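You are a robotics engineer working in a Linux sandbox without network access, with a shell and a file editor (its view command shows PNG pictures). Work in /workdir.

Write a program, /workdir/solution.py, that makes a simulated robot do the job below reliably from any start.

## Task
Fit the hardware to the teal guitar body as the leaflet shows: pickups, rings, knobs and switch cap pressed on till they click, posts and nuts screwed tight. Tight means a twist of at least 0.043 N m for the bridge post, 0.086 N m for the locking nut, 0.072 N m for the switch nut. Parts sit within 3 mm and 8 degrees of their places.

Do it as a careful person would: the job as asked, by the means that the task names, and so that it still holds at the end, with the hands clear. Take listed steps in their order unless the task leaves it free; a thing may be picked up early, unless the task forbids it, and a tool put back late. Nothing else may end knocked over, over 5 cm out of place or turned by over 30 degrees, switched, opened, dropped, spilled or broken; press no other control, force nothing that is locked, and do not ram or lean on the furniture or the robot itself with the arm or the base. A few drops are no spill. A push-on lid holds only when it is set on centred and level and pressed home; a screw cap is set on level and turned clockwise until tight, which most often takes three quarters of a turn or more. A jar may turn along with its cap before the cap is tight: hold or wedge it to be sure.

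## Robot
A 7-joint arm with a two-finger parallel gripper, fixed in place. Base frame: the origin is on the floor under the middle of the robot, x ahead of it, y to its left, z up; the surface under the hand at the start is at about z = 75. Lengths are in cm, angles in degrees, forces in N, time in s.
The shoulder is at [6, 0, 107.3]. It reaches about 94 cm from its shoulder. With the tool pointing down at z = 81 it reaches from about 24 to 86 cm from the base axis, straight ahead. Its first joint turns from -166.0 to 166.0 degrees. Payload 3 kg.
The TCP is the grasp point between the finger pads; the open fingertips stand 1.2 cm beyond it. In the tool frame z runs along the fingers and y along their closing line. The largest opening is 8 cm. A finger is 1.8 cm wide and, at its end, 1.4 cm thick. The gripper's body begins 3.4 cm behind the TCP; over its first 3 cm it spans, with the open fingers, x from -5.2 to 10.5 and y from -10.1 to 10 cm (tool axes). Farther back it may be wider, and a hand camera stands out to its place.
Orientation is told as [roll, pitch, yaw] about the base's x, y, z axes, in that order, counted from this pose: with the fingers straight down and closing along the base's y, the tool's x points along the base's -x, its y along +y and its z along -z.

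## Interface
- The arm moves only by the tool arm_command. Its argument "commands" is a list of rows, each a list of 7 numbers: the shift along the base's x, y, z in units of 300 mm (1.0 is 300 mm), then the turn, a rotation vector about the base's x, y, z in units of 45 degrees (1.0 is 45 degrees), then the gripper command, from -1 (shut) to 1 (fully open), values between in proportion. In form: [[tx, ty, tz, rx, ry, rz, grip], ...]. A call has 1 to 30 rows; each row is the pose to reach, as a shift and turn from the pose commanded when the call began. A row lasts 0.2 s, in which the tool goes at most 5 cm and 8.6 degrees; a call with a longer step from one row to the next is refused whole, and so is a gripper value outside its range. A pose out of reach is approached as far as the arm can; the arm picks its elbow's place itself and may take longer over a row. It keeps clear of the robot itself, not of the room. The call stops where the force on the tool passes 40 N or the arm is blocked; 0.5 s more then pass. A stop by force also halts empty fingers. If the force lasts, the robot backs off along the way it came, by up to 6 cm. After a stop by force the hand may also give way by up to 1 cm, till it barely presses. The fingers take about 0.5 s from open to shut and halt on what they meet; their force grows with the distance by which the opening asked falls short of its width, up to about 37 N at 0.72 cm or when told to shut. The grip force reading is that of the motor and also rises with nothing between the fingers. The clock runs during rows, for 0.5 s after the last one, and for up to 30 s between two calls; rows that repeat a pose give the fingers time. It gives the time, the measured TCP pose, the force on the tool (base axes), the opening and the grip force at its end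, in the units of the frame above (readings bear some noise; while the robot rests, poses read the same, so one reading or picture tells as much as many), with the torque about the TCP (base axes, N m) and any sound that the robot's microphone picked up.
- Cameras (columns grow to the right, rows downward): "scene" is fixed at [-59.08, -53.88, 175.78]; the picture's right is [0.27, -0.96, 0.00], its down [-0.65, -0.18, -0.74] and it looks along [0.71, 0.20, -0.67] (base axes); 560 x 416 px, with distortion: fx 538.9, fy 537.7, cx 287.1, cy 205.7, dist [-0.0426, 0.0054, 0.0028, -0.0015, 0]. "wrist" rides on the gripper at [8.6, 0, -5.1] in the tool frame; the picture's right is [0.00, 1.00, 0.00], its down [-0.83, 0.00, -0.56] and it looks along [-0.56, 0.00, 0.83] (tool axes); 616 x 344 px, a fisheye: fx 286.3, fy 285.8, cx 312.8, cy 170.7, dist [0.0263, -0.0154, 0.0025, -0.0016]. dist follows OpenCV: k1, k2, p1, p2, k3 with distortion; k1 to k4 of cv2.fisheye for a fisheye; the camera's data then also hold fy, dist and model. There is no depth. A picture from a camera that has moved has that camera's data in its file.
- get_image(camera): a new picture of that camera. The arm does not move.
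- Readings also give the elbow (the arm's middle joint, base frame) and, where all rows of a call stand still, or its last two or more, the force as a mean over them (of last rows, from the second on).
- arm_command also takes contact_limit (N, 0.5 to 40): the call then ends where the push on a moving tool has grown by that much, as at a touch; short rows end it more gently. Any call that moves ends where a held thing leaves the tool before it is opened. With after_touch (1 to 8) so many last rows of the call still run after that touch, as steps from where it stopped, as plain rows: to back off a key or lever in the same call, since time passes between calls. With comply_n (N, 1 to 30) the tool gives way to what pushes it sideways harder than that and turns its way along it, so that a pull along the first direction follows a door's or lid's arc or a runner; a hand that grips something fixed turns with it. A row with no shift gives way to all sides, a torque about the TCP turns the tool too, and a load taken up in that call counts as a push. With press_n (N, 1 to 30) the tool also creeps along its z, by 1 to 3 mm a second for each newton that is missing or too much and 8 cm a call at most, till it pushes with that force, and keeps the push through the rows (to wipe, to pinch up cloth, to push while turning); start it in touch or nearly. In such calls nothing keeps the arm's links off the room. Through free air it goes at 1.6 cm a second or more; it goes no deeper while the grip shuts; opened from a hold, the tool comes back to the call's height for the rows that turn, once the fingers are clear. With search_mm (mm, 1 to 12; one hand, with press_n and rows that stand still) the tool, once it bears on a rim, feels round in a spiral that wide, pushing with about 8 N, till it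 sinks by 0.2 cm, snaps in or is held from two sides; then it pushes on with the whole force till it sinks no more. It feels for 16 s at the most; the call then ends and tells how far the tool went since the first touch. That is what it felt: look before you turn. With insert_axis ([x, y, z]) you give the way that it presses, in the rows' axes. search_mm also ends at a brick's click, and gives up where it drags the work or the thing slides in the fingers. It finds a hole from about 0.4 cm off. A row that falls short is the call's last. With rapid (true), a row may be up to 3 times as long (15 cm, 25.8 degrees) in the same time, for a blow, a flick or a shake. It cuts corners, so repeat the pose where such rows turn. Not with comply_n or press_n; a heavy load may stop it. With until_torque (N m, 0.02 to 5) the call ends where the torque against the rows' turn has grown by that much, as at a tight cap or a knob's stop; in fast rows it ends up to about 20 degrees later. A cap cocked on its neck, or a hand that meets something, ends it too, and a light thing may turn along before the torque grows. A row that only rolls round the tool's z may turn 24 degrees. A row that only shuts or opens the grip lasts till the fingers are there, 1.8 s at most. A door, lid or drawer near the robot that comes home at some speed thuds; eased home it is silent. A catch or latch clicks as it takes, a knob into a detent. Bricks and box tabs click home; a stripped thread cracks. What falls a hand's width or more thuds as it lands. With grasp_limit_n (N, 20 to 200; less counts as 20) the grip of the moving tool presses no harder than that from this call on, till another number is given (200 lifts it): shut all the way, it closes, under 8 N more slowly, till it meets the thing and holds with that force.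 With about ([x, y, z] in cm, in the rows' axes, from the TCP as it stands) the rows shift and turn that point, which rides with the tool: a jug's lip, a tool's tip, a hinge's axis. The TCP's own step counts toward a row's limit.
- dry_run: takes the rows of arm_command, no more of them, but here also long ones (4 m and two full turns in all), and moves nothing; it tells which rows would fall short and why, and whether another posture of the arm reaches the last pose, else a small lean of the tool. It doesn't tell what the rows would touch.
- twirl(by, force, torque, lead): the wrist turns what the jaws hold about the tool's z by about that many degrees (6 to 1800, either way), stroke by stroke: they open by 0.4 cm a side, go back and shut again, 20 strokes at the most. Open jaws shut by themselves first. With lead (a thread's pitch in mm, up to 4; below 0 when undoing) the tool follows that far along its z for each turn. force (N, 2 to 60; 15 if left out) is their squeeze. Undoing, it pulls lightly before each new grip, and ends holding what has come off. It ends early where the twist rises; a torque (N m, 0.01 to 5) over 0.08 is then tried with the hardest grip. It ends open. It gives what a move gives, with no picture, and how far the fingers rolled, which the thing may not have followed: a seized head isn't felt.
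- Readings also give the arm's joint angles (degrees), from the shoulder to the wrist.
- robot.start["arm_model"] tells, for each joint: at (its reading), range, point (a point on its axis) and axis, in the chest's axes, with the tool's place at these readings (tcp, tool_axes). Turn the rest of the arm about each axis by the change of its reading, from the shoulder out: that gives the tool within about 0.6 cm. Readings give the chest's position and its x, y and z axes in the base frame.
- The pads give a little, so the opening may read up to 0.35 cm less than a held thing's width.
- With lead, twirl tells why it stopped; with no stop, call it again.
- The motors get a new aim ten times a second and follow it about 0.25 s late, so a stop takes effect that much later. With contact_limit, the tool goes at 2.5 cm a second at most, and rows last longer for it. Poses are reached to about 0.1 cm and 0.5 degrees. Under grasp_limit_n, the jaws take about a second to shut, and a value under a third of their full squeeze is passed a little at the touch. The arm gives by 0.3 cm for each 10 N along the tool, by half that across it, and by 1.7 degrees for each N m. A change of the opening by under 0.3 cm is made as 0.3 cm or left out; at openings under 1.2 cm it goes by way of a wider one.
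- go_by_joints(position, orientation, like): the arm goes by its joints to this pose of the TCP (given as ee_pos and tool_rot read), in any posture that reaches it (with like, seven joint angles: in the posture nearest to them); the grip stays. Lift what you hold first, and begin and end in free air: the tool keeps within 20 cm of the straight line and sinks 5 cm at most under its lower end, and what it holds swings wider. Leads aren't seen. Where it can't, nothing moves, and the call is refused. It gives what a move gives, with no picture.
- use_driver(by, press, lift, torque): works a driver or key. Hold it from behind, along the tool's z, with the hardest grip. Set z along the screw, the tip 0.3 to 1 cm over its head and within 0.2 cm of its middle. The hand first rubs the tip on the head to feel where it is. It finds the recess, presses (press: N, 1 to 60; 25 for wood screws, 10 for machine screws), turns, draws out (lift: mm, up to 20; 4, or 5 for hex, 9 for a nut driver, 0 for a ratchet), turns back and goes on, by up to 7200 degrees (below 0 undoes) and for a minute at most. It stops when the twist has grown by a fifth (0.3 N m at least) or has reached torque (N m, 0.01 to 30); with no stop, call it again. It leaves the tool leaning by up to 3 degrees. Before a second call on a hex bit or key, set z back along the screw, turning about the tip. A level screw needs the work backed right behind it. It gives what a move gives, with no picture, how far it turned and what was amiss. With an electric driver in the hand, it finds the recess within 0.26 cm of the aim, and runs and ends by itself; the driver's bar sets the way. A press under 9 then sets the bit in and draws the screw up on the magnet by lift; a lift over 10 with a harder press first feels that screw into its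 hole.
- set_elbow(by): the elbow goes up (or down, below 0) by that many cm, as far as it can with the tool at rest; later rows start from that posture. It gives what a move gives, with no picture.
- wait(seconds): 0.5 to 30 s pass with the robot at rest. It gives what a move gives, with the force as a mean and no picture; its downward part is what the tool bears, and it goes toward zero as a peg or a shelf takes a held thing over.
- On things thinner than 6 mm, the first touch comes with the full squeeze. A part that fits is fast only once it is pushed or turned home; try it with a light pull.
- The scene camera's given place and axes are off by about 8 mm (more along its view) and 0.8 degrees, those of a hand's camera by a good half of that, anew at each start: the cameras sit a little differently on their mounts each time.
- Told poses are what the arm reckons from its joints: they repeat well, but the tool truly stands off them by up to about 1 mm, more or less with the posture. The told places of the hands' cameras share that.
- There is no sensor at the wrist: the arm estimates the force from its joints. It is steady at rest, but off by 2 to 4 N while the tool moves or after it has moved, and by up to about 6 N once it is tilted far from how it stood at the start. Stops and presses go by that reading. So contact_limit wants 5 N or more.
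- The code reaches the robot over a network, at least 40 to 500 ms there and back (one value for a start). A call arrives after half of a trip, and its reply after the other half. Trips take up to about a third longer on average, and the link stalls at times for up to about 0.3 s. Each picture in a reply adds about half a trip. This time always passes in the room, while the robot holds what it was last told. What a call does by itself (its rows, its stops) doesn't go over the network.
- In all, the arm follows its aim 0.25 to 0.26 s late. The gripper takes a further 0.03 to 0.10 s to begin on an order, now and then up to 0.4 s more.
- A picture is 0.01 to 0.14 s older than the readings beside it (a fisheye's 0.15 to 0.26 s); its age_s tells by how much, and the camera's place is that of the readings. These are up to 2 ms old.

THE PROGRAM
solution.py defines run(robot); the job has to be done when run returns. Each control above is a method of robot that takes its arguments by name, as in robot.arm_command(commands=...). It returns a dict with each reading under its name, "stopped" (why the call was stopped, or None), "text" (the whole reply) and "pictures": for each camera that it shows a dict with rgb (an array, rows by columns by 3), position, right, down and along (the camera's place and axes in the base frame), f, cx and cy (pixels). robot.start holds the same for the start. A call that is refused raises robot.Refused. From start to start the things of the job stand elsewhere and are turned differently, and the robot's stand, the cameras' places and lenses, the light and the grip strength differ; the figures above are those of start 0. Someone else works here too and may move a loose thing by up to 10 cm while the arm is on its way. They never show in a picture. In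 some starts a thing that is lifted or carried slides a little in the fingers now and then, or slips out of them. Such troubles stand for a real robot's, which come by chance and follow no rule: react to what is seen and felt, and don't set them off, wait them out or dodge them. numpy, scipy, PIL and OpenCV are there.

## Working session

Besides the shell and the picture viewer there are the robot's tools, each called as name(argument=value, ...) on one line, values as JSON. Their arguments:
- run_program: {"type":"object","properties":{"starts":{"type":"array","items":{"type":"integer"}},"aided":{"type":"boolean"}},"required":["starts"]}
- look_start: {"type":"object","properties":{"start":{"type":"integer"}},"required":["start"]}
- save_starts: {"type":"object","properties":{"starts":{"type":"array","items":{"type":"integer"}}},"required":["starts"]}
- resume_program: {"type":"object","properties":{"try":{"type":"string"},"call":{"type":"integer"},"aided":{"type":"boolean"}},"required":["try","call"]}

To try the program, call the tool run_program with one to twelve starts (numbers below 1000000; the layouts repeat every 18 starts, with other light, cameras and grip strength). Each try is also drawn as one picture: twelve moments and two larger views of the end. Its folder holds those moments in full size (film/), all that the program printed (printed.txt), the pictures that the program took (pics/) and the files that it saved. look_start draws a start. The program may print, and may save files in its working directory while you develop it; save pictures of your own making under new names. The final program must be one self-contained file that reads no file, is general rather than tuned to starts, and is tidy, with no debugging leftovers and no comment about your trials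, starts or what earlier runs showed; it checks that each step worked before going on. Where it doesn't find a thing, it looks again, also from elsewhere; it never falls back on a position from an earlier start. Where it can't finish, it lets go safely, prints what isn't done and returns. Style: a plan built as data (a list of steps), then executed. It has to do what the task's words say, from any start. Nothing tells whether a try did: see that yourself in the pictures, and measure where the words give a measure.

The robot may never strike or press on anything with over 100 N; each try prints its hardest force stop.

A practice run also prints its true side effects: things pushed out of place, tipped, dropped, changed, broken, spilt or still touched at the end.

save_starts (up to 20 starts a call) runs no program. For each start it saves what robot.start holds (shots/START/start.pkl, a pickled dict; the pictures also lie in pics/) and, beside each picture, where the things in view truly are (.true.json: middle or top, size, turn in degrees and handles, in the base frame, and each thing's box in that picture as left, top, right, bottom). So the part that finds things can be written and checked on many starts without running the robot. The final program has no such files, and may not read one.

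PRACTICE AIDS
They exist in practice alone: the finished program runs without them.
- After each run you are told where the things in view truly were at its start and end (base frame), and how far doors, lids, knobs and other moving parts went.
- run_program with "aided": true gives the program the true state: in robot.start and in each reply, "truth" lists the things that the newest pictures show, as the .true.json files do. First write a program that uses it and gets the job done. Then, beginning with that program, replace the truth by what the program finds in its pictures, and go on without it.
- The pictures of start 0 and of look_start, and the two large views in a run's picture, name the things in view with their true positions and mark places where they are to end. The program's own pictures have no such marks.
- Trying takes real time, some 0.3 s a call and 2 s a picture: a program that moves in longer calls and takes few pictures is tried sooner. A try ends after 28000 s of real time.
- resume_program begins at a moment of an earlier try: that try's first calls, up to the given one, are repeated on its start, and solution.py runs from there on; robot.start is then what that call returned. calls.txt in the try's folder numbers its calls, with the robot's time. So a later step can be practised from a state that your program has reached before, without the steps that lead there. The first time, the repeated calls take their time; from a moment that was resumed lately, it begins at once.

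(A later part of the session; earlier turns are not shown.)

```bash
cd /workdir; cat src/60*.py src/65*.py
```

```text
# ---------------------------------------------------------------- what is known of the table

class Part:
    """A part and its frame, which is None while it is held or lost. A fitted part has a seat: its frame on the body."""

    def __init__(self, shape, side, frame=None):
        self.shape, self.side, self.frame = shape, side, frame
        self.seat = self.last_seen = None

    @property
    def points(self):
        return self.frame(self.shape.points)

    def lose(self, near):
        self.frame, self.last_seen = None, near


def at_height(points, z):
    return np.c_[points[:, :2], np.full(len(points), z)]


def circle(x, y, radius, z):
    angles = np.arange(12) * np.pi / 6
    return at_height(np.c_[x + radius * np.cos(angles), y + radius * np.sin(angles)], z)


def rectangle(size, x, y, z):
    return at_height(CORNERS * size[:2] + (x, y), z)


BUSHINGS = [(-3.8, -3.7), (-3.8, 3.7)]
STUDS = [(-8.6, -4.1), (-8.6, 4.1)]
POTS = [(-5.0, 9.8), (-10.2, 10.4), (-14.8, 7.6)]
SWITCH = (15.0, -8.4)
BODY_PINS = [(*place, radius, height) for places, radius, height in (
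    (BUSHINGS, 0.6, 0.55), (STUDS, 0.7, 0.33), (STUDS, 0.3, 2.2), (POTS, 0.65, 0.2), (POTS, 0.3, 1.15),
    ([SWITCH], 0.6, 0.85), ([SWITCH], 0.2, 2.3)) for place in places]
BODY_HOLLOWS = [rectangle(CAVITY, x, 0, -1.0) for x in (BRIDGE_CAVITY, NECK_CAVITY)] + [rectangle((5.3, 5.7), 17.35, 0, -1.6)]
TAIL, NECK = -1, 1
RACK_PINS = {TAIL: [(4.7, -9.2, 0.5, 0.9), (4.7, -4.6, 0.5, 0.9)], NECK: [(4.5, 8.55, 0.5, 1.6), (-5.1, 8.55, 0.2, 1.0)]}
PEDESTAL = (4.5, 8.55, 1.1, 1.0)
TABLE = np.array([108.0, 48.0])
STOCK = ([(shape, TAIL) for shape in (KNOB, KNOB, KNOB, TAILPIECE, BRIDGE, LOCKING_NUT, LOCKING_NUT, POST, POST)] +
         [(shape, NECK) for shape in (CAP, BLACK_PICKUP, CHROME_PICKUP, RING, RING, PLATE, SWITCH_NUT)])


class Scene:
    """Until the leaflet is found, a wider and nearer one stands in for it."""

    def __init__(self, body):
        self.body, self.racks, self.tint = body, {}, np.ones(3)
        self.parts = [Part(shape, side) for shape, side in STOCK]
        self.edge = body @ Frame((0, 19.5, -BODY_THICKNESS))
        self.sheet = body @ Frame((2, -16, -BODY_THICKNESS), turn(Z, 180) @ turn(X, 90 - LEAFLET_LEAN))
        self.sheet_size = LEAFLET + (16, 0)

    @property
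    def table(self):
        return self.body.p[2] - BODY_THICKNESS

    def move_body(self, body):
        self.body = body
        for part in self.parts:
            if part.seat:
                part.frame = body @ part.seat

    def others(self, *parts):
        return [part for part in self.parts if part.frame and part not in parts]

    def blocks(self):
        """What stands at each cavity."""
        return {x: [CAVITY] + [(*part.shape.size[:2], part.seat.p[2] + part.shape.size[2] / 2) for part in self.parts
                               if part.seat and part.seat.p[0] == x] for x in (BRIDGE_CAVITY, NECK_CAVITY)}

    def slabs(self):
        """The outlines of the tops that things can lie on, lowest first, each with the height that it stands on."""
        slabs = [(rack(rectangle(RACK, 0, 0, 0)), self.table) for rack in self.racks.values()]
        slabs += [(rack(circle(*PEDESTAL)), rack.p[2]) for side, rack in self.racks.items() if side == NECK]
        return slabs + [(self.body(at_height(BODY_OUTLINE, 0)), self.table)]

    def pins(self):
        pins = [(rack(circle(*pin)), rack.p[2]) for side, rack in self.racks.items() for pin in RACK_PINS[side]]
        return pins + [(self.body(circle(*pin)), self.body.p[2]) for pin in BODY_PINS]

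    def stand(self):
        """The corners of the lower part of the leaflet and of what props it."""
        sheet = self.sheet(rectangle((self.sheet_size[0] + 1.6, 10.6), 0, 5, 0.3))
        return np.vstack([sheet, at_height(self.sheet(rectangle(self.sheet_size + 1.6, 0, 15.5, 0)), self.table)])

    def on_table(self, points, margin):
        return (np.abs(self.edge.local(points)[..., :2] + (0, TABLE[1] / 2)) < TABLE / 2 - margin).all(-1)

    def ground(self):
        """The table, the racks and the body."""
        return self.built(self.edge, self.body, *self.racks.values())

    def relief(self, *without):
        """All that the hand must keep clear of."""
        parts = tuple((part.shape, part.frame) for part in self.others(*without))
        return self.built(self.edge, self.body, *self.racks.values(), sheet=self.sheet, parts=parts)

    @functools.lru_cache(3)
    def built(self, *frames, sheet=None, parts=()):
        """The frames tell one state of the scene from another."""
        relief = Relief(self.edge, self.table)
        for outline, _ in self.slabs():
            relief.add_prism(outline)
        for outline in BODY_HOLLOWS:
            relief.add_hollow(self.body(outline))
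        if sheet:
            for outline, _ in self.pins():
                relief.add_prism(outline)
            for y in np.arange(0, self.sheet_size[1], 0.5):
                relief.add_prism(sheet(rectangle((self.sheet_size[0] + 0.6, 1.4), 0, y + 0.5, 0)))
            relief.add_prism(self.edge(rectangle((150, 30), 0, -TABLE[1] - 17.5, 100)))
        for shape, frame in parts:
            relief.add_points(frame(shape.points))
        return relief


# ---------------------------------------------------------------- finding a part in pictures

EDGE, EDGE_WIDTH = 10, 0.25
NEARBY = grid(*[(0, -0.3, 0.3, -0.6, 0.6)] * 2, [0])
COMPASS = np.array([turn(Z, angle) @ X for angle in range(0, 360, 45)])


def wood_tint(views):
    colours = np.vstack([view.rgb[view.usable > 0][::7] for view in views]).astype(float)
    red, green, blue = colours.T
    wooden = (red > 1.12 * green) & (red < 1.8 * green) & (blue < 0.85 * green) & (blue > 0.3 * green) & (green > 25)
    return np.median(colours[wooden] / green[wooden, None], 0)


def ramp(values, middle, half_width):
    return np.clip((values - middle) / half_width, -1, 1)


def rate_materials(rgb, bare, cell):
    """For each material, how well each pixel fits it rather than the wood or the teal round it: about -1 to 1."""
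    def blur(image, reach):
        size = int(reach / cell) | 1
        return cv2.blur(cv2.blur(image, (size, size)), (size, size))

    def round_about(image, weight, default):
        return (blur(image * weight, 2.5) + 0.02 * default) / (blur(weight, 2.5) + 0.02)

    r, g, b = np.moveaxis(cv2.GaussianBlur(rgb, (0, 0), 0.04 / cell), -1, 0)
    light = (r + g) / 2
    red, blue, shade = (r - g) / (light + 6), (b - light) / (light + 6), np.log(light + 6)
    teal = ramp(red, -0.5, -0.15)
    wood = (bare & (np.abs(red) < 0.1) & (blue > -0.45) & (blue < 0.2) & (light > 14)).astype(np.float32)
    red, blue = red - round_about(red, wood, 0.02), blue - round_about(blue, wood, -0.09)
    around = round_about(light, np.maximum(wood, teal > 0), 45)
    lit, brown = light / around, (light - b / 1.5) / (0.4 * around)
    grey = (blue / 0.52 - red / 0.22) / 2
    rough = blur(np.abs(shade - blur(shade, 0.25)), 0.15)
    smooth = blur(shade, 0.15)
    ring = np.array([np.roll(smooth, np.rint(way[:2] * 0.53 / cell).astype(int), (0, 1)) for way in COMPASS])
    rated = np.zeros((EDGE + 6, *light.shape), np.float32)
    rated[CHROME] = ramp(grey, 0.35, 0.25)
    rated[CREAM] = np.minimum(rated[CHROME], ramp(lit, 0.55, 0.2))
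    rated[BLACK] = np.minimum(ramp(np.maximum(brown, 0) + 0.3 * lit, 0.5, -0.35), ramp(lit, 1.0, -0.4))
    rated[ORANGE] = ramp(red, 0.25, 0.12)
    rated[GOLD] = np.minimum(ramp(blue, -0.3, -0.15), 0.5 - rated[ORANGE])
    rated[INLAY] = 0.5 - 0.4 * np.maximum(rated[GOLD], 0)
    for material, standing_out in ((HOLE, ring.min(0) - smooth), (PIP, smooth - ring.max(0))):
        rated[material] = 0.5 + 2 * ramp(cv2.dilate(standing_out, np.ones((int(0.2 / cell) | 1,) * 2)), 0.08, 0.2)
    rated = np.minimum(rated, 2.5 - 1.75 * (teal + 1))
    rated[MIRROR] = 0.5 * np.maximum(ramp(grey, 0.2, 0.25), ramp(rough, 0.06, 0.04))
    looks = cv2.GaussianBlur(np.dstack([shade, 2 * red, blue]), (0, 0), 0.045 / cell)
    down, right = np.gradient(looks, cell, axis=(0, 1))
    across = np.array([np.linalg.norm(down * np.cos(a) - right * np.sin(a), axis=-1) for a in np.arange(6) * np.pi / 6])
    rated[EDGE:] = 2 * (np.tanh(across / 2.5) - np.tanh(np.roll(across, 3, 0) / 2.5))
    return rated


class Patch:
    """What a picture shows round a place, laid out on a level plane and rated for each material."""

    def __init__(self, view, scene, centre, reach, cell):
        self.eye, self.level, self.cell = view.frame.p.astype(np.float32), float(centre[2]), cell
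        self.corner = (centre[:2] - reach).astype(np.float32)
        steps = np.arange(-reach, reach, cell)
        self.rgb, known = from_above(view, Frame(centre), steps, steps)
        self.size = len(steps)
        plain, self.heights = np.zeros(known.shape, np.uint8), np.zeros(known.shape, np.float32)
        self.draw(plain, scene.edge(rectangle(TABLE, 0, -TABLE[1] / 2 - 0.2, 0)), 1)
        for outline, foot in scene.slabs():
            for z in np.linspace(foot, outline[0, 2], 8):
                self.draw(self.heights, at_height(outline, z), z)
        for outline in BODY_HOLLOWS:
            self.draw(self.heights, scene.body(at_height(outline, 0)), 0)
        for z in np.linspace(-BODY_THICKNESS, 0, 12):
            self.draw(plain, scene.body(at_height(BODY_OUTLINE * 1.01, z)), 0)
        self.draw(plain, scene.body(at_height(BODY_OUTLINE * 0.97, 0)), 1)
        for points in [scene.stand()] + [np.vstack([outline, at_height(outline, foot)]) for outline, foot in scene.pins()]:
            self.hide(plain, points)
        self.known = cv2.erode(np.uint8(known) & plain, np.ones((int(0.25 / cell) | 1,) * 2, np.uint8)) > 0
        rated = rate_materials(self.rgb / scene.tint.astype(np.float32), self.known, cell)
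        self.known[[0, -1]] = self.known[:, [0, -1]] = False
        self.rated = np.rint(rated * self.known * 50).astype(np.int8)

    def pixels(self, points):
        share = (self.eye[2] - self.level) / np.maximum(self.eye[2] - points[..., 2], 1) / self.cell
        return [np.clip((points[..., i] - self.eye[i]) * share + (self.eye[i] - self.corner[i]) / self.cell + 0.5,
                        -1e4, 1e4).astype(np.int32) for i in (0, 1)]

    def index(self, points):
        columns, rows = np.clip(self.pixels(points), 0, self.size - 1)
        return rows * self.size + columns

    def draw(self, image, outline, value):
        cv2.fillPoly(image, [np.stack(self.pixels(outline), -1)], float(value))

    def hide(self, image, points):
        cv2.fillConvexPoly(image, cv2.convexHull(np.stack(self.pixels(points), -1)), 0)

    def forget(self, points):
        """Takes out of the ratings what shows a thing that is known."""
        mask = np.zeros(self.known.shape, np.uint8)
        mask.flat[self.index(points)] = 1
        mask = cv2.dilate(mask, np.ones((int(0.45 / self.cell) | 1,) * 2, np.uint8))
        self.rated[:, mask > 0] = 0
        self.known &= mask == 0


class Evidence:
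    """Some pictures of a place, against which poses of a part are rated."""

    def __init__(self, views, scene, centre, reach, cell, *sought):
        self.patches = [Patch(view, scene, centre, reach, cell) for view in views]
        self.ground, self.relief = scene.ground(), scene.relief(*sought)
        for part in scene.others(*sought):
            self.forget(part)

    def forget(self, part):
        for patch in self.patches:
            patch.forget(part.points)

    def rate(self, shape, places, turns, coarseness):
        """For each pose, the area that looks like the part less the area that does not, and the area in view."""
        spots, normals, shown, materials = shape.skin(coarseness)
        places, turns = places.astype(np.float32), turns.astype(np.float32)
        points = spots @ turns.transpose(0, 2, 1) + places[:, None]
        rising = turns[:, 2] @ normals.T
        shiny = (materials == CHROME) | (materials == CREAM)
        score, area = np.zeros((2, len(places)))
        for patch in self.patches:
            sight = unit(patch.eye - places)
            local = np.einsum("kij,ki->kj", turns, sight)
            facing = np.maximum(local @ normals.T, 0)
            index, line = patch.index(points), (local @ SIGHT_LINES.T).argmax(1)
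            weight = facing * shown[line] * (points[..., 2] > patch.heights.take(index) - 0.3)
            looks = np.where(shiny & (2 * facing * rising - sight[:, 2:] < 0.15), MIRROR, materials)
            rated = patch.rated.take(looks * patch.size ** 2 + index)
            score += (weight * (rated if coarseness < 3 else np.maximum(rated, 0))).sum(1) / 50
            area += (weight * patch.known.take(index)).sum(1)
            if coarseness < 3:
                score += self.rate_outline(patch, shape.outline[line] @ turns.transpose(0, 2, 1), places, sight)
        return score, area

    @staticmethod
    def rate_outline(patch, outline, places, sight):
        spots, stretches = np.split(outline, 2, 1)
        points = spots + places[:, None]
        along = stretches[..., :2] - stretches[..., 2:] * (sight[:, :2] / sight[:, 2:])[:, None]
        way = np.rint(np.arctan2(along[..., 1], along[..., 0]) * 6 / np.pi).astype(np.int32) % 6
        index = patch.index(points)
        weight = np.hypot(along[..., 0], along[..., 1]) * sight[:, 2:] * (points[..., 2] > patch.heights.take(index) - 0.3)
        return EDGE_WIDTH * (weight * patch.rated.take((EDGE + way) * patch.size ** 2 + index)).sum(1) / 50

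    def merit(self, shape, places, turns, coarseness):
        """The rating of each pose, less a charge for reaching into the ground or for a half that nothing bears."""
        score, area = self.rate(shape, places, turns, coarseness)
        spots = shape.skin(2)[0] @ turns.transpose(0, 2, 1)
        points = spots + places[:, None]
        sunk = np.maximum(-self.ground.gap(points, -0.2) - 0.08, 0)
        gaps = points[..., 2] - self.relief.height(points, 0.2)
        afloat = np.max([np.where(spots @ way > -0.05, gaps, 9).min(1) for way in COMPASS], 0)
        upright = turns[:, 2, 2] > 0.7
        return score + area * (0.02 * upright - sunk - 0.5 * np.maximum(afloat - 0.1, 0))

    def improve(self, shape, places, turns, coarseness, steps, tilting):
        """Each pose goes, again and again, to the mean of the best poses scattered round it."""
        chance = np.random.default_rng(0)
        levers = np.array([np.hypot(*np.delete(shape.size, axis)) / 2.5 for axis in range(3)])
        count = len(places)

        def changed(turns, changes):
            small = changes / levers if tilting else changes[..., :1] * turns[..., 2, :] / levers[2]
            return turns @ Rotation.from_rotvec(small.reshape(-1, 3)).as_matrix().reshape(*small.shape, 3)

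        for step in steps:
            changes = chance.normal(size=(count, 20 if tilting else 12, 6)) * step
            changes = np.concatenate([changes, -changes], 1)
            merits = self.merit(shape, (places[:, None] + changes[..., :3]).reshape(-1, 3),
                                changed(turns[:, None], changes[..., 3:]).reshape(-1, 3, 3), coarseness)
            best = np.argsort(-merits.reshape(count, -1))[:, :7]
            change = np.einsum("k,nkc->nc", np.arange(7, 0, -1) / 28, changes[np.arange(count)[:, None], best])
            places, turns = places + change[:, :3], changed(turns, change[:, 3:])
        merits = self.merit(shape, places, turns, coarseness)
        order = np.argsort(-merits)
        return places[order], turns[order], merits[order]

    def seeds(self, shape, spots, up, count):
        """The likeliest poses, none of them alike, of the part at these spots with this direction of it on top."""
        yaws = np.arange(0, 180, 10) if not shape.round else [0] if abs(up[2]) > 0.99 else np.arange(0, 360, 45)
        turns = np.array([turn(Z, yaw) @ turned_up(up) for yaw in yaws])
        places, turns = np.repeat(spots, len(turns), 0), np.tile(turns, (len(spots), 1, 1))
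        scores = np.zeros(len(places))
        for i in range(0, len(places), 1000):
            some = slice(i, i + 1000)
            points = shape.skin(3)[0] @ turns[some].transpose(0, 2, 1)
            places[some, 2] = self.ground.height(places[some], 0.2) - points[..., 2].min(1)
            places[some, 2] -= np.minimum(self.ground.gap(points + places[some, None], -0.2), 0) / 2
            scores[some] = self.rate(shape, places[some], turns[some], 3)[0]
        chosen = []
        while len(chosen) < count and scores.max() > -1e9:
            chosen.append(scores.argmax())
            alike = np.abs(turns - turns[chosen[-1]]).max((1, 2)) < 0.8
            scores[alike & (np.linalg.norm(places - places[chosen[-1]], axis=1) < 0.5 + 0.3 * shape.radius)] = -1e9
        return places[chosen], turns[chosen]

    def search(self, shape, spots, count=2):
        """The best pose of the part at or near any of these spots, its merit, and its merit for each cm2 in view.

        A pose that leans on something has to fit clearly better than one of the part's own rests.
        """
        leaning = [turn(Y, 45), turn(Y, 135)] if shape.round else [turn(axis, 20) for axis in (X, -X, Y, -Y)]
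        step_near = np.ptp(self.ground.height(spots[0] + shape.radius * COMPASS, 0.2)) > 0.3
        seeds = [self.seeds(shape, spots, up, count) for up in [*shape.rests, *(np.array(leaning * int(step_near)).reshape(-1, 3, 3) @ Z)]]
        found = []
        for tilting, some in ((False, seeds[:len(shape.rests)]), (True, seeds)):
            places, turns, _ = self.improve(shape, *map(np.concatenate, zip(*some)), 2, np.geomspace(0.35, 0.08, 10), tilting)
            places, turns, merits = self.improve(shape, places[:4], turns[:4], 1, np.geomspace(0.12, 0.02, 10), tilting)
            frame, area = Frame(places[0], turns[0]), self.rate(shape, places[:1], turns[:1], 1)[1][0] + np.prod(shape.size[:2])
            doubt = 0 if not tilting else 0.04 if shape.nearest_rest(frame.R[2:])[0][0] > 7 and self.uneven(shape, frame) else 0.25
            found.append((merits[0] - area * doubt, frame, merits[0], merits[0] / area))
        return max(found, key=lambda entry: entry[0])[1:]

    def uneven(self, shape, frame):
        return np.ptp(self.relief.height(frame(shape.points), 0.2)) > 0.3

    def scan(self, shape, spots):
        """Like search, among many spots."""
        places, turns = self.seeds(shape, spots, Z, 12)
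        scores = self.rate(shape, places, turns, 3)[0]
        apart = []
        for place in places[scores >= 0.5 * scores[0]]:
            if all(np.linalg.norm(place - other) > shape.radius for other in apart):
                apart.append(place)
        reach = max(1, shape.radius / 3)
        return max((self.search(shape, place + NEARBY * reach, 1) for place in apart[:3]), key=lambda found: found[1])
```

```bash
cd /workdir; cat src/70*.py; cat dev/plan0.py
```

```text
# ---------------------------------------------------------------- choosing how to take a part and where to put it

PITCHES = np.arange(-28, 53, 4)
SNUG, ROOMY = 0.35, 0.7


class Grasp:
    """The tool's frame at a part, the part's width between the jaws, and the opening on the way there."""

    def __init__(self, tool, width, slack):
        self.tool, self.width, self.opening = tool, width, min(width + 2 * slack, WIDE_OPEN)

    @property
    def away(self):
        """The steepest way up between the jaws."""
        return unit(Z - self.tool.R[:, 1] * self.tool.R[2, 1])


def hand_points(width, slack):
    """The hand about to shut on something, with the room that the jaws shut through."""
    return np.vstack([finger_points(min(width + 2 * slack, WIDE_OPEN)), PALM_POINTS,
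                      grid(np.linspace(-PAD, PAD, 5), (-width / 2 - 0.1, width / 2 + 0.1), (TIP, 0.6, 0))])


def gaps(relief, places, turns, points, margin):
    """How far these points stay above the relief in each of many poses."""
    points = points.astype(np.float32)
    return np.concatenate([relief.gap(points @ turns[i:i + 500].transpose(0, 2, 1) + places[i:i + 500, None], margin)
                           for i in range(0, len(places), 500)] + [[]])


def reachable(arm, tool, away=Z):
    return all(arm.posture(tool_pose(Frame(tool.p + height * away, tool.R))) for height in (0, 4))


def hand_turn(closing, pitch=0):
    """The tool's axes for jaws that close along this line."""
    down = unit(closing * closing[2] - Z)
    return np.c_[np.cross(closing, down), closing, down] @ turn(Y, pitch)


def closing_lines(shape, frame):
    """The lines, near to level, along which the jaws can hold a part: each with the width and the spots that bear."""
    lines = []
    for axis in (0, 2) if shape.round else (0, 1, 2):
        width, radial = shape.size[axis], shape.round and axis == 0
        across = [np.arange(0.05 - size / 2, size / 2, max(0.1, size / 30)) for size in shape.size]
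        across[axis] = [width / 2 - 0.06]
        across[1] = [0] if radial else across[1]
        spots = grid(*across)
        spots = spots[shape.material(*spots.T) != AIR]
        spots[:, axis] = 0
        if radial:
            level = np.cross(frame.up, Z) if abs(frame.up[2]) < 0.999 else X
            ways = [turn(frame.up, spin) @ unit(level) for spin in range(0, 360, 15)]
        else:
            ways = [frame.R[:, axis], -frame.R[:, axis]]
        lines += [(way, width, frame(spots)) for way in ways if abs(way[2]) < 0.5 and width < WIDE_OPEN - 0.8]
    return lines


def possible_grasps(part, closing, spots):
    """Poses of the tool in which the pads bear well on these spots, and what speaks against each."""
    level = hand_turn(closing)
    reach = np.abs((spots - part.frame.p) @ level[:, 0]).max() + PAD
    offsets = grid(np.linspace(-reach, reach, 17), [0], np.arange(-2.4, 0.8, 0.14)) @ level.T
    places = part.frame.p + np.tile(offsets, (len(PITCHES), 1))
    turns = np.repeat([hand_turn(closing, pitch) for pitch in PITCHES], len(offsets), 0)
    local = (spots[::1 + len(spots) // 150] - places[:, None]) @ turns
    depth = np.minimum(PAD - np.abs(local[..., 0]), np.minimum(TIP - local[..., 2], local[..., 2] + 1.0))
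    bearing = np.sort(depth)[:, -min(4, depth.shape[1])]
    off_middle = np.abs((places + 0.6 * turns[..., 2] - part.frame.p) @ level[:, 0])
    cost = 4 * np.maximum(0.5 - bearing, 0) + 0.7 * off_middle + np.repeat(np.abs(PITCHES), len(offsets)) / 60 + 3 * abs(closing[2])
    return places[bearing > 0.1], turns[bearing > 0.1], cost[bearing > 0.1]


def best_setting_down(part, places, turns, hand):
    """For each grasp, the tool's pitch at which the part is set down nearest to upright, and what speaks against it."""
    shape, frame = part.shape, part.frame
    spots, best = frame(shape.skin(2)[0]), np.tile([np.inf, 0.0], (len(places), 1))
    for pitch in PITCHES:
        up_in_tool = hand_turn(Y, pitch)[2]
        up = turns @ up_in_tool
        lean, rest = shape.nearest_rest(up @ frame.R)
        drop = (spots @ up.T).min(0) - (places * up).sum(1) - (hand @ up_in_tool).min() + 0.1
        steps_left = np.degrees(np.arccos(np.abs(rest[:, 2]) if shape.reversible else rest[:, 2])) / 10
        cost = steps_left + lean / 6 + 6 * np.maximum(drop + 0.1, 0) + abs(pitch) / 60
        cost[(lean > 13) | (drop > 0.45)] = np.inf
        better = cost < best[:, 0]
        best[better] = np.c_[cost, np.full(len(cost), pitch)][better]
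    return best.T


def grasps_for_turning(arm, relief, part, chance):
    """Clear grasps within reach, the best first, each with the tool's pitch for setting the part down."""
    found = []
    for closing, width, spots in closing_lines(part.shape, part.frame):
        places, turns, cost = possible_grasps(part, closing, spots)
        snug, roomy = hand_points(width, SNUG), hand_points(width, ROOMY)
        clear = gaps(relief, places, turns, snug, 0.1) > 0.1
        if clear.any():
            places, turns, cost = places[clear], turns[clear], cost[clear]
            down_cost, pitches = best_setting_down(part, places, turns, snug)
            room = gaps(relief, places, turns, roomy, 0.4) > 0.1
            cost += down_cost + 1.5 * ~room + 2.5 * (gaps(relief, places, turns, snug, 0.3) < 0.1) + (width > 6) + chance.uniform(0, 0.5)
            for _, i in {turns[i].tobytes(): i for i in np.argsort(-cost) if cost[i] < np.inf}.items():
                found.append((cost[i], Grasp(Frame(places[i], turns[i]), width, ROOMY if room[i] else SNUG), pitches[i]))
    for _, grasp, pitch in sorted(found, key=lambda entry: entry[0]):
        if reachable(arm, grasp.tool, grasp.away):
            yield grasp, pitch


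def grasp_for_fitting(arm, relief, part, tips):
    """Grasps straight from above, the tips this far over the foot of a part that stands upright; none if there is no room.

    A round part takes two, at right angles: the first only brings it to the middle.
    """
    shape, frame = part.shape, part.frame
    if angle_between(frame.up * np.sign(frame.up[2]) ** shape.reversible, Z) > 1:
        return []
    place, width = frame.p + (tips + TIP - shape.size[2] / 2) * Z, shape.size[0]
    natural = heading(place - arm.shoulder)
    if shape.round:
        choices = [(yaw + change, yaw) for yaw in natural + np.array(sorted(range(-90, 91, 15), key=abs)) for change in (90, -90)]
    else:
        choices = sorted([(frame.yaw + 90,), (frame.yaw - 90,)], key=lambda yaws: abs(wrap(yaws[0] - natural)))
    for slack, margin in ((ROOMY, 0.4), (SNUG, 0.2)):
        for yaws in choices:
            tools = [tool_frame(np.r_[place, 0, 0, yaw]) for yaw in yaws]
            if all(relief.gap(tool(hand_points(width, slack)), margin) > min(tips, 0.1) - 0.1 and reachable(arm, tool) for tool in tools):
                return [Grasp(tool, width, slack) for tool in tools]
    return []


def free_spots(arm, scene, relief, radius, near, chance):
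    """Level places on the table and the racks, the best first: with room round them, well in reach, not far off."""
    spots = scene.edge(grid(np.arange(-54, 54), np.arange(-48, 0), [0]))
    spots[:, 2] = relief.height(spots)
    room = np.zeros(len(spots))
    for level in (scene.table, scene.table + RACK_HEIGHT):
        flat = cv2.distanceTransform(np.uint8(np.abs(relief.heights - level) < 0.05), cv2.DIST_L2, 5)
        room = np.maximum(room, flat[relief.cells(spots)] * relief.CELL)
    distance = np.linalg.norm((spots - arm.shoulder)[:, :2], axis=1)
    cost = (2 * np.maximum(radius + 3.2 - room, 0) + np.maximum(np.abs(distance - 52) - 6, 0) / 3 +
            np.linalg.norm(spots - near, axis=1) / 15 + np.abs(scene.body.local(spots)[:, 1]).clip(12) / 5 + chance.uniform(0, 0.5, len(spots)))
    usable = (room > radius + 0.6) & scene.on_table(spots, radius + 4)
    return spots[usable][np.argsort(cost[usable])]


def place_to_set_down(arm, relief, spots, load, width, pitch):
    """A pose of the tool at this pitch in which its load, or else its fingers, just touch one of these spots; or None."""
    hand, R = hand_points(width, ROOMY), hand_turn(Y, pitch)
    middle = (load.min(0) + load.max(0)) / 2
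    lowest = min((load @ R[2]).min(), (hand @ R[2]).min())
    for spot in spots[:150:5]:
        for swing in sorted(range(-180, 180, 30), key=lambda swing: abs(abs(swing) - 90 * (abs(pitch) > 20))):
            turned = turn(Z, heading(spot - arm.shoulder) + swing) @ R
            tool = Frame(spot - (turned @ middle) * (1, 1, 0) - lowest * Z, turned)
            if relief.gap(tool(hand), 0.4) > -0.05 and relief.gap(tool(PALM_POINTS), 1.4) > 0.1 and reachable(arm, tool):
                return tool
    return None
from fit0 import *
class FakeRobot:
    def __init__(s,n): s.start=pickle.load(open(f'/workdir/shots/{n}/start.pkl','rb'))
def world(s):
    (p,R),P=pickle.load(open(f'/workdir/dev/inv{s}.pkl','rb')); sc=Scene(Frame(p,R)); E,L,T,N=[Frame(*f) for f in BENCH[s]]
    sc.edge=E; sc.sheet=L; sc.sheet_size=LEAFLET; sc.racks={-1:T,1:N}
    for part,f in zip(sc.parts,P): part.frame=Frame(*f)
    return sc,Arm(FakeRobot(s))
TIPS={POST:.3,TAILPIECE:.3,LOCKING_NUT:.3,BRIDGE:.25,CHROME_PICKUP:1.4,BLACK_PICKUP:1.4,RING:.28,PLATE:-.15,SWITCH_NUT:.15,CAP:.5,KNOB:.35}
if __name__=='__main__':
  ch=np.random.default_rng(0)
  for s in eval(sys.argv[1]):
    sc,arm=world(s); t0=time.time(); out=[]
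    for sh in TIPS:
      for part in [p for p in sc.parts if p.shape is sh]:
        txt=''
        for i in range(4):
            rel=sc.relief(part); g=grasp_for_fitting(arm,rel,part,TIPS[sh] if sh is not PLATE or part.frame.p[2]>76.8 else .03)
            if g: txt+='' if g[0].opening-g[0].width>1 else ' snug'; break
            txt+=' %d'%angle_between(part.frame.up,Z)
            spots=free_spots(arm,sc,rel,sh.radius*.8,part.frame.p,ch); tool=None
            for k,(g,pitch) in enumerate(grasps_for_turning(arm,rel,part,ch)):
                hold=g.tool.inverse@part.frame; tool=place_to_set_down(arm,rel,spots,hold(sh.points),g.width,pitch)
                if tool or k>5: break
            if not tool: txt+=' NO'+('GRASP' if 'k' not in dir() or g==[] else 'PLACE')+str(sc.body.local(part.frame.p).round(0)[:2])+' r%d'%np.hypot(*part.frame.p[:2]); break
            F=tool@hold; lean,rest=sh.nearest_rest(F.R[2:]); z=F(sh.points)[:,2].min()-rel.height(F.p)
            txt+='(%d>%d w%.1f%s o%.1f r%d l%d d%.2f)'%(np.degrees(np.arcsin(g.tool.R[2,0])),pitch,g.width,'' if g.opening-g.width>.8 else 's',np.linalg.norm((g.tool((0,0,.6))-part.frame.p)[:2]),np.degrees(np.arcsin(g.tool.R[2,1])),lean[0],z)
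            up=F.R[2]; r=rest[0]
            if sh.round: r=turn(Z,heading(up))@r
            F=Frame(F.p,turned_up(F.R@r)@F.R); part.frame=Frame(F.p-Z*(F(sh.points)[:,2].min()-rel.height(F.p)),F.R)
        if txt: out.append(sh.name.replace('switch ','s').replace('bridge ','').replace(' pickup','P').replace('pickup ','')+txt)
        part.frame=None
    print(s,'%ds'%(time.time()-t0),'; '.join(out))
```

```bash
cd /workdir; cat exp/collect2.py exp/mech2.py; cat dev/ds.py dev/inv0.py dev/mkinv.py
```

```text
import pickle,time
OUT=np.array([(-12.8,13.9),(-16.4,11.8),(-18.6,8.6),(-19.1,5.8),(-17.4,0.2),(-19.4,-5.8),(-18.6,-9.8),(-15.6,-12.9),(-10,-14.3),(-2.8,-13),(2,-10.4),(5.4,-9.5),(8.8,-10.5),(14.8,-12.3),(19.6,-11),(21.8,-7.4),(19.3,2.85),(16.7,5.8),(18.8,10.2),(14,11.3),(6,9.6),(-3,13.2),(-9,14.5)])
_p=print
def print(*a): _p(*a,file=LOG,flush=True)
def run(robot):
    global LOG; LOG=open('log.txt','w'); key=KEY.get(robot.start["ee_pos"][0],0); full=key in (10,12,15,17)
    arm=Arm(robot); T=robot.start['truth']; log=[]
    b=[t for t in T if 'body' in t['name']][0]; yaw=b['yaw']+180
    B=level_frame(*b['centre'][:2],79.2,yaw)@Frame((-1.15,-.1,0))
    rel=Relief(B,75.)
    rel.add_prism(B(np.c_[OUT,np.full(len(OUT),2.4)]))
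    rel.add_points(B(grid(np.arange(-26,32,.15),[-16],[-4.2])[:,None]+np.arange(0,31,.25)[:,None]*[0,-.5,.866]).reshape(-1,3))
    rel.add_prism(B(np.array([(-70,-31,90),(70,-31,90),(70,-44,90),(-70,-44,90)])))
    lens=View(robot.start['pictures']['wrist']); lens=lens.moved(arm.tool.inverse@lens.frame)
    seen={}; cal=[]
    def look(label,P,dist,zen,az,alts=(0,)):
        for d in alts:
            pose=viewpoint(arm,lens,rel,np.array(P,float),dist,zen,az+d)
            if pose is not None: break
        else:
            print('no view',label); return
        t0=time.time(); pose=travel(arm,pose,rel); ok=1
        if not ok or np.abs(arm.pose-pose).max()>1: print('SHORT',label,pose.round(1),arm.pose,arm.stopped,arm.reply['joint angles'])
        r=robot.get_image(camera='wrist'); p=dict(r['pictures']['wrist']); p.pop('rgb')
        v=View(r['pictures']['wrist']); v.usable=unblocked(v,arm.tool,arm.opening); cal.append(v)
        log.append(dict(label=label,P=np.array(P),pose=arm.pose.copy(),joints=arm.reply['joint angles'],cam=p,truth=r['truth'],t=arm.reply['t']))
        for t in r['truth']:
            L=seen.setdefault(t['name'],[])
            if not any(np.linalg.norm(np.subtract(u['centre'],t['centre']))<.6 for u in L): L.append(t)
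    A=(0,30,-30,60,-60)
    look('top',B((0,0,0)),32,15,yaw+90,A)
    for dist,zen,az in ((16,30,10),(17,0,10),(22,30,90),(17,0,180),(16,30,180)): look('cal',B((5.9,0,0)),dist,zen,yaw+az,A)
    look('leaflet',B((2,-22,5)),26,50,yaw+90,A)
    for t in T: seen.setdefault(t['name'],[]); seen[t['name']]+=[t]*(not any(u['centre']==t['centre'] for u in seen[t['name']]))
    for sx in (1,-1) if full else ():
        for x,y,az in ((27,-11,90),(40,-11,90+sx*-45),(42,0,90-sx*90),(40,11,90),(27,11,90+sx*45),(30,0,90)):
            look('survey',B((sx*x-(sx<0)*-2,y,-3.2)),23,18,yaw+az,A)
    parts=[t for n,L in seen.items() for t in L if 'body' not in n and 'rack' not in n and 'leaflet' not in n]
    parts.sort(key=lambda t:B.local(t['centre'])[0])
    for i,t in enumerate(parts if full else []):
        bear=heading(np.array(t['centre'])-arm.shoulder)
        for az in (90,210,330)[::1 if i%2 else -1]:
            look(t['name'],t['centre'],15 if max(t['size'])<4 else 17,30,bear+az,A)
    print({n:len(L) for n,L in seen.items()},arm.reply['t'])
    if full: pickle.dump(log,open('log.pkl','wb'))
    b,m,n=fit_rims(cal[1:6],find_body(cal[:1],B)[0],BL,True)
    Mech(arm,rel,lens,b,m,seen).go(KEY.get(robot.start["ee_pos"][0],0))
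BL={x:[CAVITY] for x in (BRIDGE_CAVITY,NECK_CAVITY)}
KEY={44.79: 0, 48.17: 1, 4.74: 2, 43.64: 3, 36.92: 4, 42.05: 5, 45.4: 6, 47.78: 7, 37.25: 8, 30.84: 9, 51.71: 10, 33.85: 11, 26.89: 12, 39.88: 13, 37.73: 14, 28.81: 15, 42.41: 16, 52.03: 17}
def go(s,k):
    print('EXP',k); Y=s.b.yaw; a=s.a
    def pushtop(x,top,**kw):
        a.jaws(s.w+1); a.move(shifted(a.pose,2.5*Z),1.); s.truth(s.name,s.S); a.jaws(0); s.h=1.2+top
        s.down(2.5); s.press(**kw)
        if not a.sounds:
            for i in range(6):
                a.move(shifted(a.pose,-.06*Z)); a.rest(3); s.P('push h=%.2f'%s.hh())
                if a.sounds or a.reply.get('mean force',a.reply['ft_force'])[2]>36: break
        a.move(shifted(a.pose,6*Z),1.5); s.truth(s.name,s.S)
    if k in (16,9,3):
        for name,x in (('chrome pickup',10.8),('black pickup',1)):
            if s.N[name][0]['tilt']>3: continue
            s.track(); s.pick(name,0,3.8,1.15); s.over(x,0,0,s.b.yaw-90); s.down(1.7)
            if s.hh()>-.5: s.still(press_n=5,search_mm=3)
            a.sounds=[]
            if k!=9: s.press(comply_n=2)
            if not a.sounds: pushtop(x,2.2,**({'comply_n':2} if k!=3 else {}))
            else: s.pull(); s.out()
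    if k==0:
        s.track(); s.pick('switch plate',0,3.4,-.15,0); s.over(15,-8.4,2.3,Y-90); s.down(2.7,.15); s.out()
        s.track(); s.pick('switch nut',0,1.8,.05,Y-90+90,False); s.over(15,-8.4,2.3,Y-90); s.down(2.5,.15); s.still(press_n=5,search_mm=3)
        s.screw(.11,1); s.out()
Mech.go=go
import sys,glob,pickle,os; sys.path.insert(0,'/workdir')
from lib import *
np.set_printoptions(suppress=True,precision=2,linewidth=170)
def rd(s): return sorted(glob.glob(f'/workdir/runs/01[2-6]_start{s}/log.pkl'))[-1][:-8]
def raw(s):
    d=rd(s); log=pickle.load(open(d+'/log.pkl','rb')); fs=sorted(glob.glob(d+'/pics/*wrist.png'))[1:]
    for e,f in zip(log,fs):
        v=View(dict(e['cam'],rgb=cv2.imread(f)[...,::-1].copy())); v.usable=unblocked(v,tool_frame(e['pose']),8); e['view']=v
    return log
def truebody(T):
    b=[t for t in T if 'body' in t['name']][0]
    return level_frame(*b['centre'][:2],79.2,b['yaw']+180)@Frame((-1.15,-.1,0))
def load(s):
    log=raw(s); f=rd(s)+'/cal.pkl'
    if not os.path.exists(f):
        b0=find_body([log[0]['view']],truebody(log[0]['truth']))[0]
        BL={x:[CAVITY] for x in (BRIDGE_CAVITY,NECK_CAVITY)}; cal=[e['view'] for e in log if e['label']=='cal']
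        b,m,n=fit_rims(cal,b0,BL,True)
        ex=[e['view'] for e in log if e['label'] in('top','survey','leaflet') and fit_rims([e['view'].corrected(m)],b,BL)[2]>50]
        b,m,n=fit_rims(cal+ex,b,BL,True)
        pickle.dump((b.p,b.R,m,n),open(f,'wb'))
    p,R,m,n=pickle.load(open(f,'rb'))
    for e in log: e['view']=e['view'].corrected(Frame(m[:3],Rotation.from_rotvec(m[3:],True).as_matrix()))
    return log,Frame(p,R)
from fit0 import *
ORDER={-1:[KNOB]*3+[TAILPIECE,BRIDGE]+[LOCKING_NUT]*2+[POST]*2,1:[CAP,BLACK_PICKUP,CHROME_PICKUP,RING,RING,PLATE,SWITCH_NUT]}
NM={v:k for k,v in SH.items()}
if __name__=='__main__':
  Q={};bad=[]
  for s in eval(sys.argv[1]):
    log,sc=scene_of(s); vs=[e for e in log if e['label']=='survey']; t0=time.time()
    for side,V in ((1,vs[:6]),(-1,vs[6:])):
        T=[t for e in V for t in e['truth']]+[t for e in log for t in e['truth']]
        c=sc.racks[side].p+[0,0,.3]
        ev=Evidence([e['view'] for e in V],sc,c,24,.1)
        spots=sc.racks[side](grid(np.arange(-14,14.1,.5),np.arange(-19,19.1,.5),[0])); spots=spots[(ev.ground.height(spots,.2)<sc.table+3)&(ev.relief.height(spots,.2)<sc.table+3)]
        for sh in ORDER[side]+list({x:0 for x in ORDER[side] if x.round}):
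            F,m,q=ev.scan(sh,spots); extra=sum(p.shape is sh for p in sc.parts)>=ORDER[side].count(sh)
            t=min([t for t in T if t['name']==NM[sh]],key=lambda t:np.linalg.norm(t['centre']-F.p)); d=np.linalg.norm(t['centre']-F.p)
            if extra: Q.setdefault('x '+sh.name,[]).append((q,m)); continue
            p=Part(sh,side,F); sc.parts.append(p); ev.forget(p); tilt=angle_between(F.up,Z); dt=tilt-t['tilt']
            if sh in (RING,PLATE,SWITCH_NUT): dt=min(tilt,180-tilt)-min(t['tilt'],180-t['tilt'])
            if sh is KNOB and d>3 and q>.6: continue
            if d>.45 or abs(dt)>15 or q<.35:
                print(s,sh.name,t['tilt'],'d',round(d,2),round(dt),'q',round(q,2),round(m,1))
                for x in V: im=overlay(x['view'],sh,F,np.array(t['centre'])); cv2.putText(im,'%d:%d'%(s,t['tilt']),(2,10),0,.35,(255,255,0),1); bad.append(im)
            if d<.45: Q.setdefault(sh.name,[]).append((q,m))
    Q.setdefault('time',[]).append((time.time()-t0,0))
  for n,q in sorted(Q.items()): print(n.ljust(16),np.percentile(q,(0,50,100),0).T.round(2).tolist())
  if bad: sheet(bad,12,sys.argv[2])
from inv0 import *
out={}
for s in eval(sys.argv[1]):
    log,sc=scene_of(s); vs=[e for e in log if e['label']=='survey']
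    for side,V in ((1,vs[:6]),(-1,vs[6:])):
        c=sc.racks[side].p+[0,0,.3]
        ev=Evidence([e['view'] for e in V],sc,c,24,.1)
        spots=sc.racks[side](grid(np.arange(-14,14.1,.5),np.arange(-19,19.1,.5),[0])); spots=spots[(ev.relief.height(spots,.2)<sc.table+3)]
        for p in sc.parts:
            if p.side==side: p.frame,m,q=ev.scan(p.shape,spots); ev.forget(p)
    for g in groups(log):
        sh=SH[g[0]['label']]; p=min([p for p in sc.parts if p.shape is sh],key=lambda p:np.linalg.norm(p.frame.p-g[0]['P']))
        if truth_of(g) and np.linalg.norm(p.frame.p-g[0]['P'])<1:
            p.frame=Evidence([e['view'] for e in g],sc,p.frame.p,sh.radius+3,.05,p).search(sh,p.frame.p+NEARBY)[0]
    pickle.dump(((sc.body.p,sc.body.R),[(p.frame.p,p.frame.R) for p in sc.parts]),open(f'/workdir/dev/inv{s}.pkl','wb'))
```

```bash
cd /workdir; cat exp/mech1.py; cat dev/fit0.py; ls runs | tail -30; cat shots/0/*wrist.true.json 2>/dev/null | head -c 1500; ls shots/0 shots/0/pics
```

```text
def short(r): return '%s F%s w%s J%s | '%(r['ee_pos'],np.round(r.get('mean force',r['ft_force']),1),r['grip_width'],np.round(r['joint angles']).astype(int))+' | '.join(l[:60] for l in r['text'].split('\n') if l.startswith(('stopped','heard','the tool','fingers','strokes')))
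def short0(r): return ' | '.join(l.replace('the commanded pose','cp').replace('the force on the tool','F')[:75] for l in r['text'].split('\n') if not l.startswith(('elbow','chest','ft_force','grip_force','stops so'))).replace(', ',',')
class Mech:
    def __init__(s,arm,rel,lens,b,m,seen): s.a=arm; s.rel=rel; s.lens=lens; s.b=b; s.m=m; s.N=seen
    def P(s,tag): print(tag,short(s.a.reply))
    def travel(s,pose):
        pose=np.array(pose,float); pose=travel(s.a,np.r_[pose[:2],max(pose[2],0),pose[3:]],s.rel,np.array([[0,0,1.6]])); s.a.settle(pose)
        if np.abs(s.a.pose-pose).max()>.3: s.P('SHORT %s'%pose.round(2))
        return pose
    def track(s):
        s.travel(viewpoint(s.a,s.lens,s.rel,s.b((3,0,0)),17,25,s.b.yaw+100)); r=s.a.robot.get_image(camera='wrist')
        v=View(r['pictures']['wrist']).corrected(s.m); v.usable=unblocked(v,s.a.tool,s.a.opening)
        b,_,n=fit_rims([v],s.b,BL); print('track',s.b.local(b.p).round(2),round(b.yaw-s.b.yaw,2),n); s.b=b
    def truth(s,name,near):
        r=s.a.robot.get_image(camera='wrist'); L=[t for t in r['truth'] if t['name']==name]
        t=min(L,key=lambda t:np.linalg.norm(np.subtract(t['centre'],near))) if L else None
        if t: print('  TRUE',name,t['centre'],t['yaw'],t['tilt'],t['foot_top_z'],'in body',s.b.local(t['centre']).round(2))
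        return t
    def pick(s,name,i,w,tip,yaw=None,centre=True):
        t=s.N[name][i]; a=s.a; a.jaws(w+1.6)
        for _ in range(2):
            y=t['yaw']+90 if yaw is None else yaw; bear=heading(np.array(t['centre'])); y=bear+wrap(y-bear,180)
            s.travel([*t['centre'][:2],t['foot_top_z'][0]+tip+1.2+3,0,0,y]); u=s.truth(name,t['centre']) or t
            if u['centre']==t['centre']: break
            t=u
        pose=shifted(a.pose,-3*Z); pose[:2]=t['centre'][:2]
        a.move(pose,.6,contact_limit=6); a.settle(pose)
        if yaw is not None and centre:
            a.jaws(0,grasp_limit_n=20); a.jaws(w+1.2); pose[5]+=90; a.move(pose); a.settle(pose)
        a.jaws(0,grasp_limit_n=200); a.rest(); s.P('pick '+name); s.h=a.pose[2]-t['foot_top_z'][0]; s.w=w; s.name=name
    def over(s,x,y,z,yaw):
        s.S=s.b((x,y,z)); s.travel([*s.b((x,y,z+s.h+.3)),0,0,yaw]); s.P('over')
    def down(s,d,step=.1):
        s.a.move(shifted(s.a.pose,-d*Z),step,contact_limit=5); s.P('down h=%.2f'%s.hh())
    def hh(s): return s.a.pose[2]-s.h-s.b.p[2]
    def still(s,**k): s.a.rest(3,**k); s.P('%s h=%.2f'%(k,s.hh()))
    def press(s,seq=(10,14,18,22,26,30),**k):
        s.a.sounds=[]
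        for f in seq:
            s.still(press_n=f,**k)
            if s.a.sounds or s.a.stopped: break
    def twirl(s,**k):
        s.a.note(s.a.robot.twirl(**k)); s.a.opening=s.a.width; s.P('twirl %s h=%.2f'%(k,s.hh())); return s.a.stopped
    def screw(s,torque,lead,strip=()):
        for i in range(5):
            if s.twirl(by=720,force=15,torque=torque,lead=lead): break
        for q in strip:
            s.twirl(by=60,force=40,torque=q,lead=lead)
            if 'crack' in s.a.reply['text']: break
    def pull(s):
        a=s.a; p=a.pose.copy(); a.jaws(0); a.rest(3); s.P('before pull'); a.move(shifted(a.pose,.6*Z),.1,contact_limit=5); a.rest(3); s.P('pull'); a.move(p,.2)
    def out(s):
        s.a.jaws(s.w+.8); s.a.move(shifted(s.a.pose,6*Z),1.5); s.truth(s.name,s.S)
    def tail(s):
        s.track(); s.pick('tailpiece',0,1.8,.2); s.over(-8.6,0,2.2,s.b.yaw-90); s.down(2.4)
        if s.hh()>.8: s.still(press_n=5,search_mm=3)
        s.out()
    def lock(s,i,y,strip=(),search=False):
        s.track(); s.pick('locking nut',i,1.6,.3,0); s.over(-8.6,y,2.2,s.b.yaw-45); s.down(1.5)
        if search: s.still(press_n=5,search_mm=2)
        s.screw(.12,.8,strip); s.out()
    def post(s,i,y,strip=()):
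        s.track(); s.pick('bridge post',i,1.8,.3,0); s.over(-3.8,y,.55,s.b.yaw-45); s.down(1.)
        if s.hh()>.42: s.still(press_n=5,search_mm=3)
        s.screw(.085,.5,strip); s.out()
    def pickup(s,name,x,**k):
        s.track(); s.pick(name,0,3.8,1.6); s.over(x,0,0,s.b.yaw-90); s.down(1.7); s.press(**k); s.pull(); s.out()
    def probe(s,x,y,z,depth,offs,yaw):
        for o in offs:
            p=np.r_[s.b((x+o,y,z+s.h+.25)),0,0,yaw]; s.a.move(np.r_[s.a.pose[:2],p[2:5],s.a.pose[5]],.2); p[5]=s.a.pose[5]; s.a.move(p); s.a.settle(p)
            s.a.move(shifted(p,-depth*Z),.05,contact_limit=5); s.still(press_n=4); print('   ^ offset',o,'lateral',s.b.local(s.a.pose[:3])[:2].round(2)-[x,y])
    def go(s,k):
        print('EXP',k); Y=s.b.yaw
        if k==5:
            s.tail(); s.lock(0,4.1)
            s.track(); s.pick('locking nut',1,1.6,.3,0); s.over(-8.6,-4.1,2.2,Y-90); s.probe(-8.6,-4.1,2.2,.8,(.5,.35,.25,.18,.1,0),Y-90)
        if k==3:
            s.track(); s.pick('bridge post',0,1.8,.3,0); s.over(-3.8,3.7,.55,Y-90); s.probe(-3.8,3.7,.55,.8,(.4,.3,.2,.15,.1,0),Y-90); s.screw(.085,.5,(.1,.13,.16,.2,.3)); s.out()
        if k in (0,13):
            s.track(); s.pick('switch plate',0,3.4,-.15,0); s.over(15,-8.4,2.3,Y-90); s.down(2.7,.15); s.out()
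            s.track(); s.pick('switch nut',0,1.8,.15,Y-90+90,False); s.over(15,-8.4,2.3,Y-90); s.down(2.5,.15); s.probe(15,-8.4,.9,.8,(.25,.15,0),Y-90)
            s.screw(.11,1); s.out()
        if k in (9,16):
            s.pickup('chrome pickup',10.8); s.pickup('black pickup',1,comply_n=5) if k==9 else 0
        if k==6:
            s.post(0,3.7); s.post(1,-3.7); s.track(); s.pick('bridge',0,1.3,.2); s.over(-3.8,0,2.2,Y-90); s.down(2.4)
            if s.hh()>1.5: s.still(press_n=5,search_mm=3)
            s.out()
from ds import *
import time
SH={'bridge post':POST,'tailpiece':TAILPIECE,'locking nut':LOCKING_NUT,'bridge':BRIDGE,'chrome pickup':CHROME_PICKUP,'black pickup':BLACK_PICKUP,'pickup ring':RING,'switch plate':PLATE,'switch nut':SWITCH_NUT,'switch cap':CAP,'control knob':KNOB}
BENCH=pickle.load(open('/workdir/dev/bench.pkl','rb'))
def scene_of(s):
    log,B=load(s); sc=Scene(B); E,L,T,N=[Frame(*f) for f in BENCH[s]]
    sc.edge=E; sc.sheet=L; sc.sheet_size=LEAFLET; sc.racks={-1:T,1:N}
    sc.tint=wood_tint([e['view'] for e in log if e['label']=='survey'])
    return log,sc
def groups(log):
    out=[]
    for e in log:
        if e['label'] in SH:
            if out and np.allclose(out[-1][0]['P'],e['P']): out[-1].append(e)
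            else: out.append([e])
    return out
def truth_of(g):
    T=[[t for t in e['truth'] if t['name']==g[0]['label'] and np.linalg.norm(t['centre']-g[0]['P'])<.6] for e in g]
    return T[0][0] if all(T) else None
def crop(v,P,half,n=112):
    d=unit(P-v.frame.p); ex=unit(np.cross(d,Z)); ey=np.cross(d,ex); t=np.linspace(-half,half,n)
    im=sample(v.rgb,v.project(P+t[None,:,None]*ex+t[:,None,None]*ey)).astype('f4')
    def pr(Q):
        q=Q-v.frame.p; q=q*(np.linalg.norm(P-v.frame.p)/(q@d))[:,None]
        return (np.c_[q@ex,q@ey]/half+1)*(n-1)/2
    return np.ascontiguousarray((255*np.clip(im/np.percentile(im,99.5),0,1)**.7).astype('u1')),pr
def overlay(v,shape,F,P,n=112,col=(255,0,0)):
    im,pr=crop(v,P,shape.radius+.4,n)
    for m,w,l,c,lo,hi,x,y in (shape.pieces if shape is not CAP else shape.pieces[0:32:15]+shape.pieces[31:32]):
        if m in (HOLE,PIP,INLAY) and shape not in (KNOB,LOCKING_NUT,CAP): continue
        a=np.arange(24)*np.pi/12+.13
        o=np.c_[x+np.sign(np.cos(a))*(w/2-c)+c*np.cos(a),y+np.sign(np.sin(a))*(l/2-c)+c*np.sin(a)]
        for z,cc in ((lo,(0,0,255)),(hi,col)):
            if hi-lo<.21 and z==lo and m!=HOLE: continue
            cv2.polylines(im,[np.rint(pr(F(np.c_[o,np.full(24,z-shape.size[2]/2)]))*8).astype('i4')],True,cc if m!=HOLE else (0,255,0),1,cv2.LINE_8,3)
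    return im
def sheet(out,c=15,f='/workdir/pics/tmp.png'):
    out=out+[out[0]*0]*(-len(out)%c)
    cv2.imwrite(f,np.vstack([np.hstack(out[i:i+c]) for i in range(0,len(out),c)])[...,::-1])
if __name__=='__main__':
    names=sys.argv[2].split(',') if len(sys.argv)>2 else list(SH); res={}; bad=[]
    for s in eval(sys.argv[1]):
        log,sc=scene_of(s)
        for g in groups(log):
            name=g[0]['label']; t=truth_of(g)
            if name not in names or t is None: continue
            sh=SH[name]; P=np.array(t['centre']); t0=time.time(); c=P+[.2,-.15,0]
            ev=Evidence([e['view'] for e in g],sc,c,sh.radius+3,.05); t1=time.time()
            F,m,q=ev.search(sh,c+grid(*[np.arange(-.6,.7,.3)]*2,[0]))
            pts=F(sh.points); tilt=angle_between(F.up,Z); dt=tilt-t['tilt']
            if sh in (RING,PLATE,SWITCH_NUT): dt=min(tilt,180-tilt)-min(t['tilt'],180-t['tilt'])
            Q=pts@turn(Z,t['yaw']); mid=turn(Z,t['yaw'])@((Q.min(0)+Q.max(0))/2)
            e=(F.p if t['tilt'] in (0,180) or not sh.round else mid)-P; dy=0 if sh.round or t['tilt']==90 else wrap(heading(F.R[:,1])-90-t['yaw'],180)
            res.setdefault(name,[]).append([np.hypot(*e[:2]),e[2],dt,dy,q,t1-t0,time.time()-t1])
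            if np.linalg.norm(e)>.3 or abs(dt)>9 or abs(dy)>3 or q<.3:
                print(s,name,t['tilt'],'err',e.round(2),round(dt),round(dy,1),'q',round(q,2))
                for x in g:
                    im=overlay(x['view'],sh,F,P); cv2.putText(im,'%d:%d'%(s,t['tilt']),(2,10),0,.35,(255,255,0),1); bad.append(im)
    for n,r in res.items():
        r=np.array(r); print(n.ljust(14),len(r),'xy %.2f/%.2f z %.2f+-%.2f tilt %.1f yaw %.1f q %.2f min %.2f t %.1f %.1f'%(np.median(r[:,0]),r[:,0].max(),np.median(r[:,1]),r[:,1].std(),np.median(abs(r[:,2])),np.median(abs(r[:,3])),np.median(r[:,4]),r[:,4].min(),r[:,5].mean(),r[:,6].mean()))
    if bad: sheet(bad[:150])
011_start9
012_start0
012_start13
013_start1
013_start10
013_start11
013_start14
013_start2
013_start3
013_start4
013_start5
013_start6
013_start7
013_start8
013_start9
014_start1
015_start0
015_start16
015_start3
015_start5
015_start6
015_start9
016_start10
016_start12
016_start15
016_start16
016_start17
016_start18
016_start3
016_start9
shots/0:
pics
start.pkl

shots/0/pics:
000_scene.json
000_scene.png
000_scene.true.json
000_wrist.json
000_wrist.png
000_wrist.true.json
```

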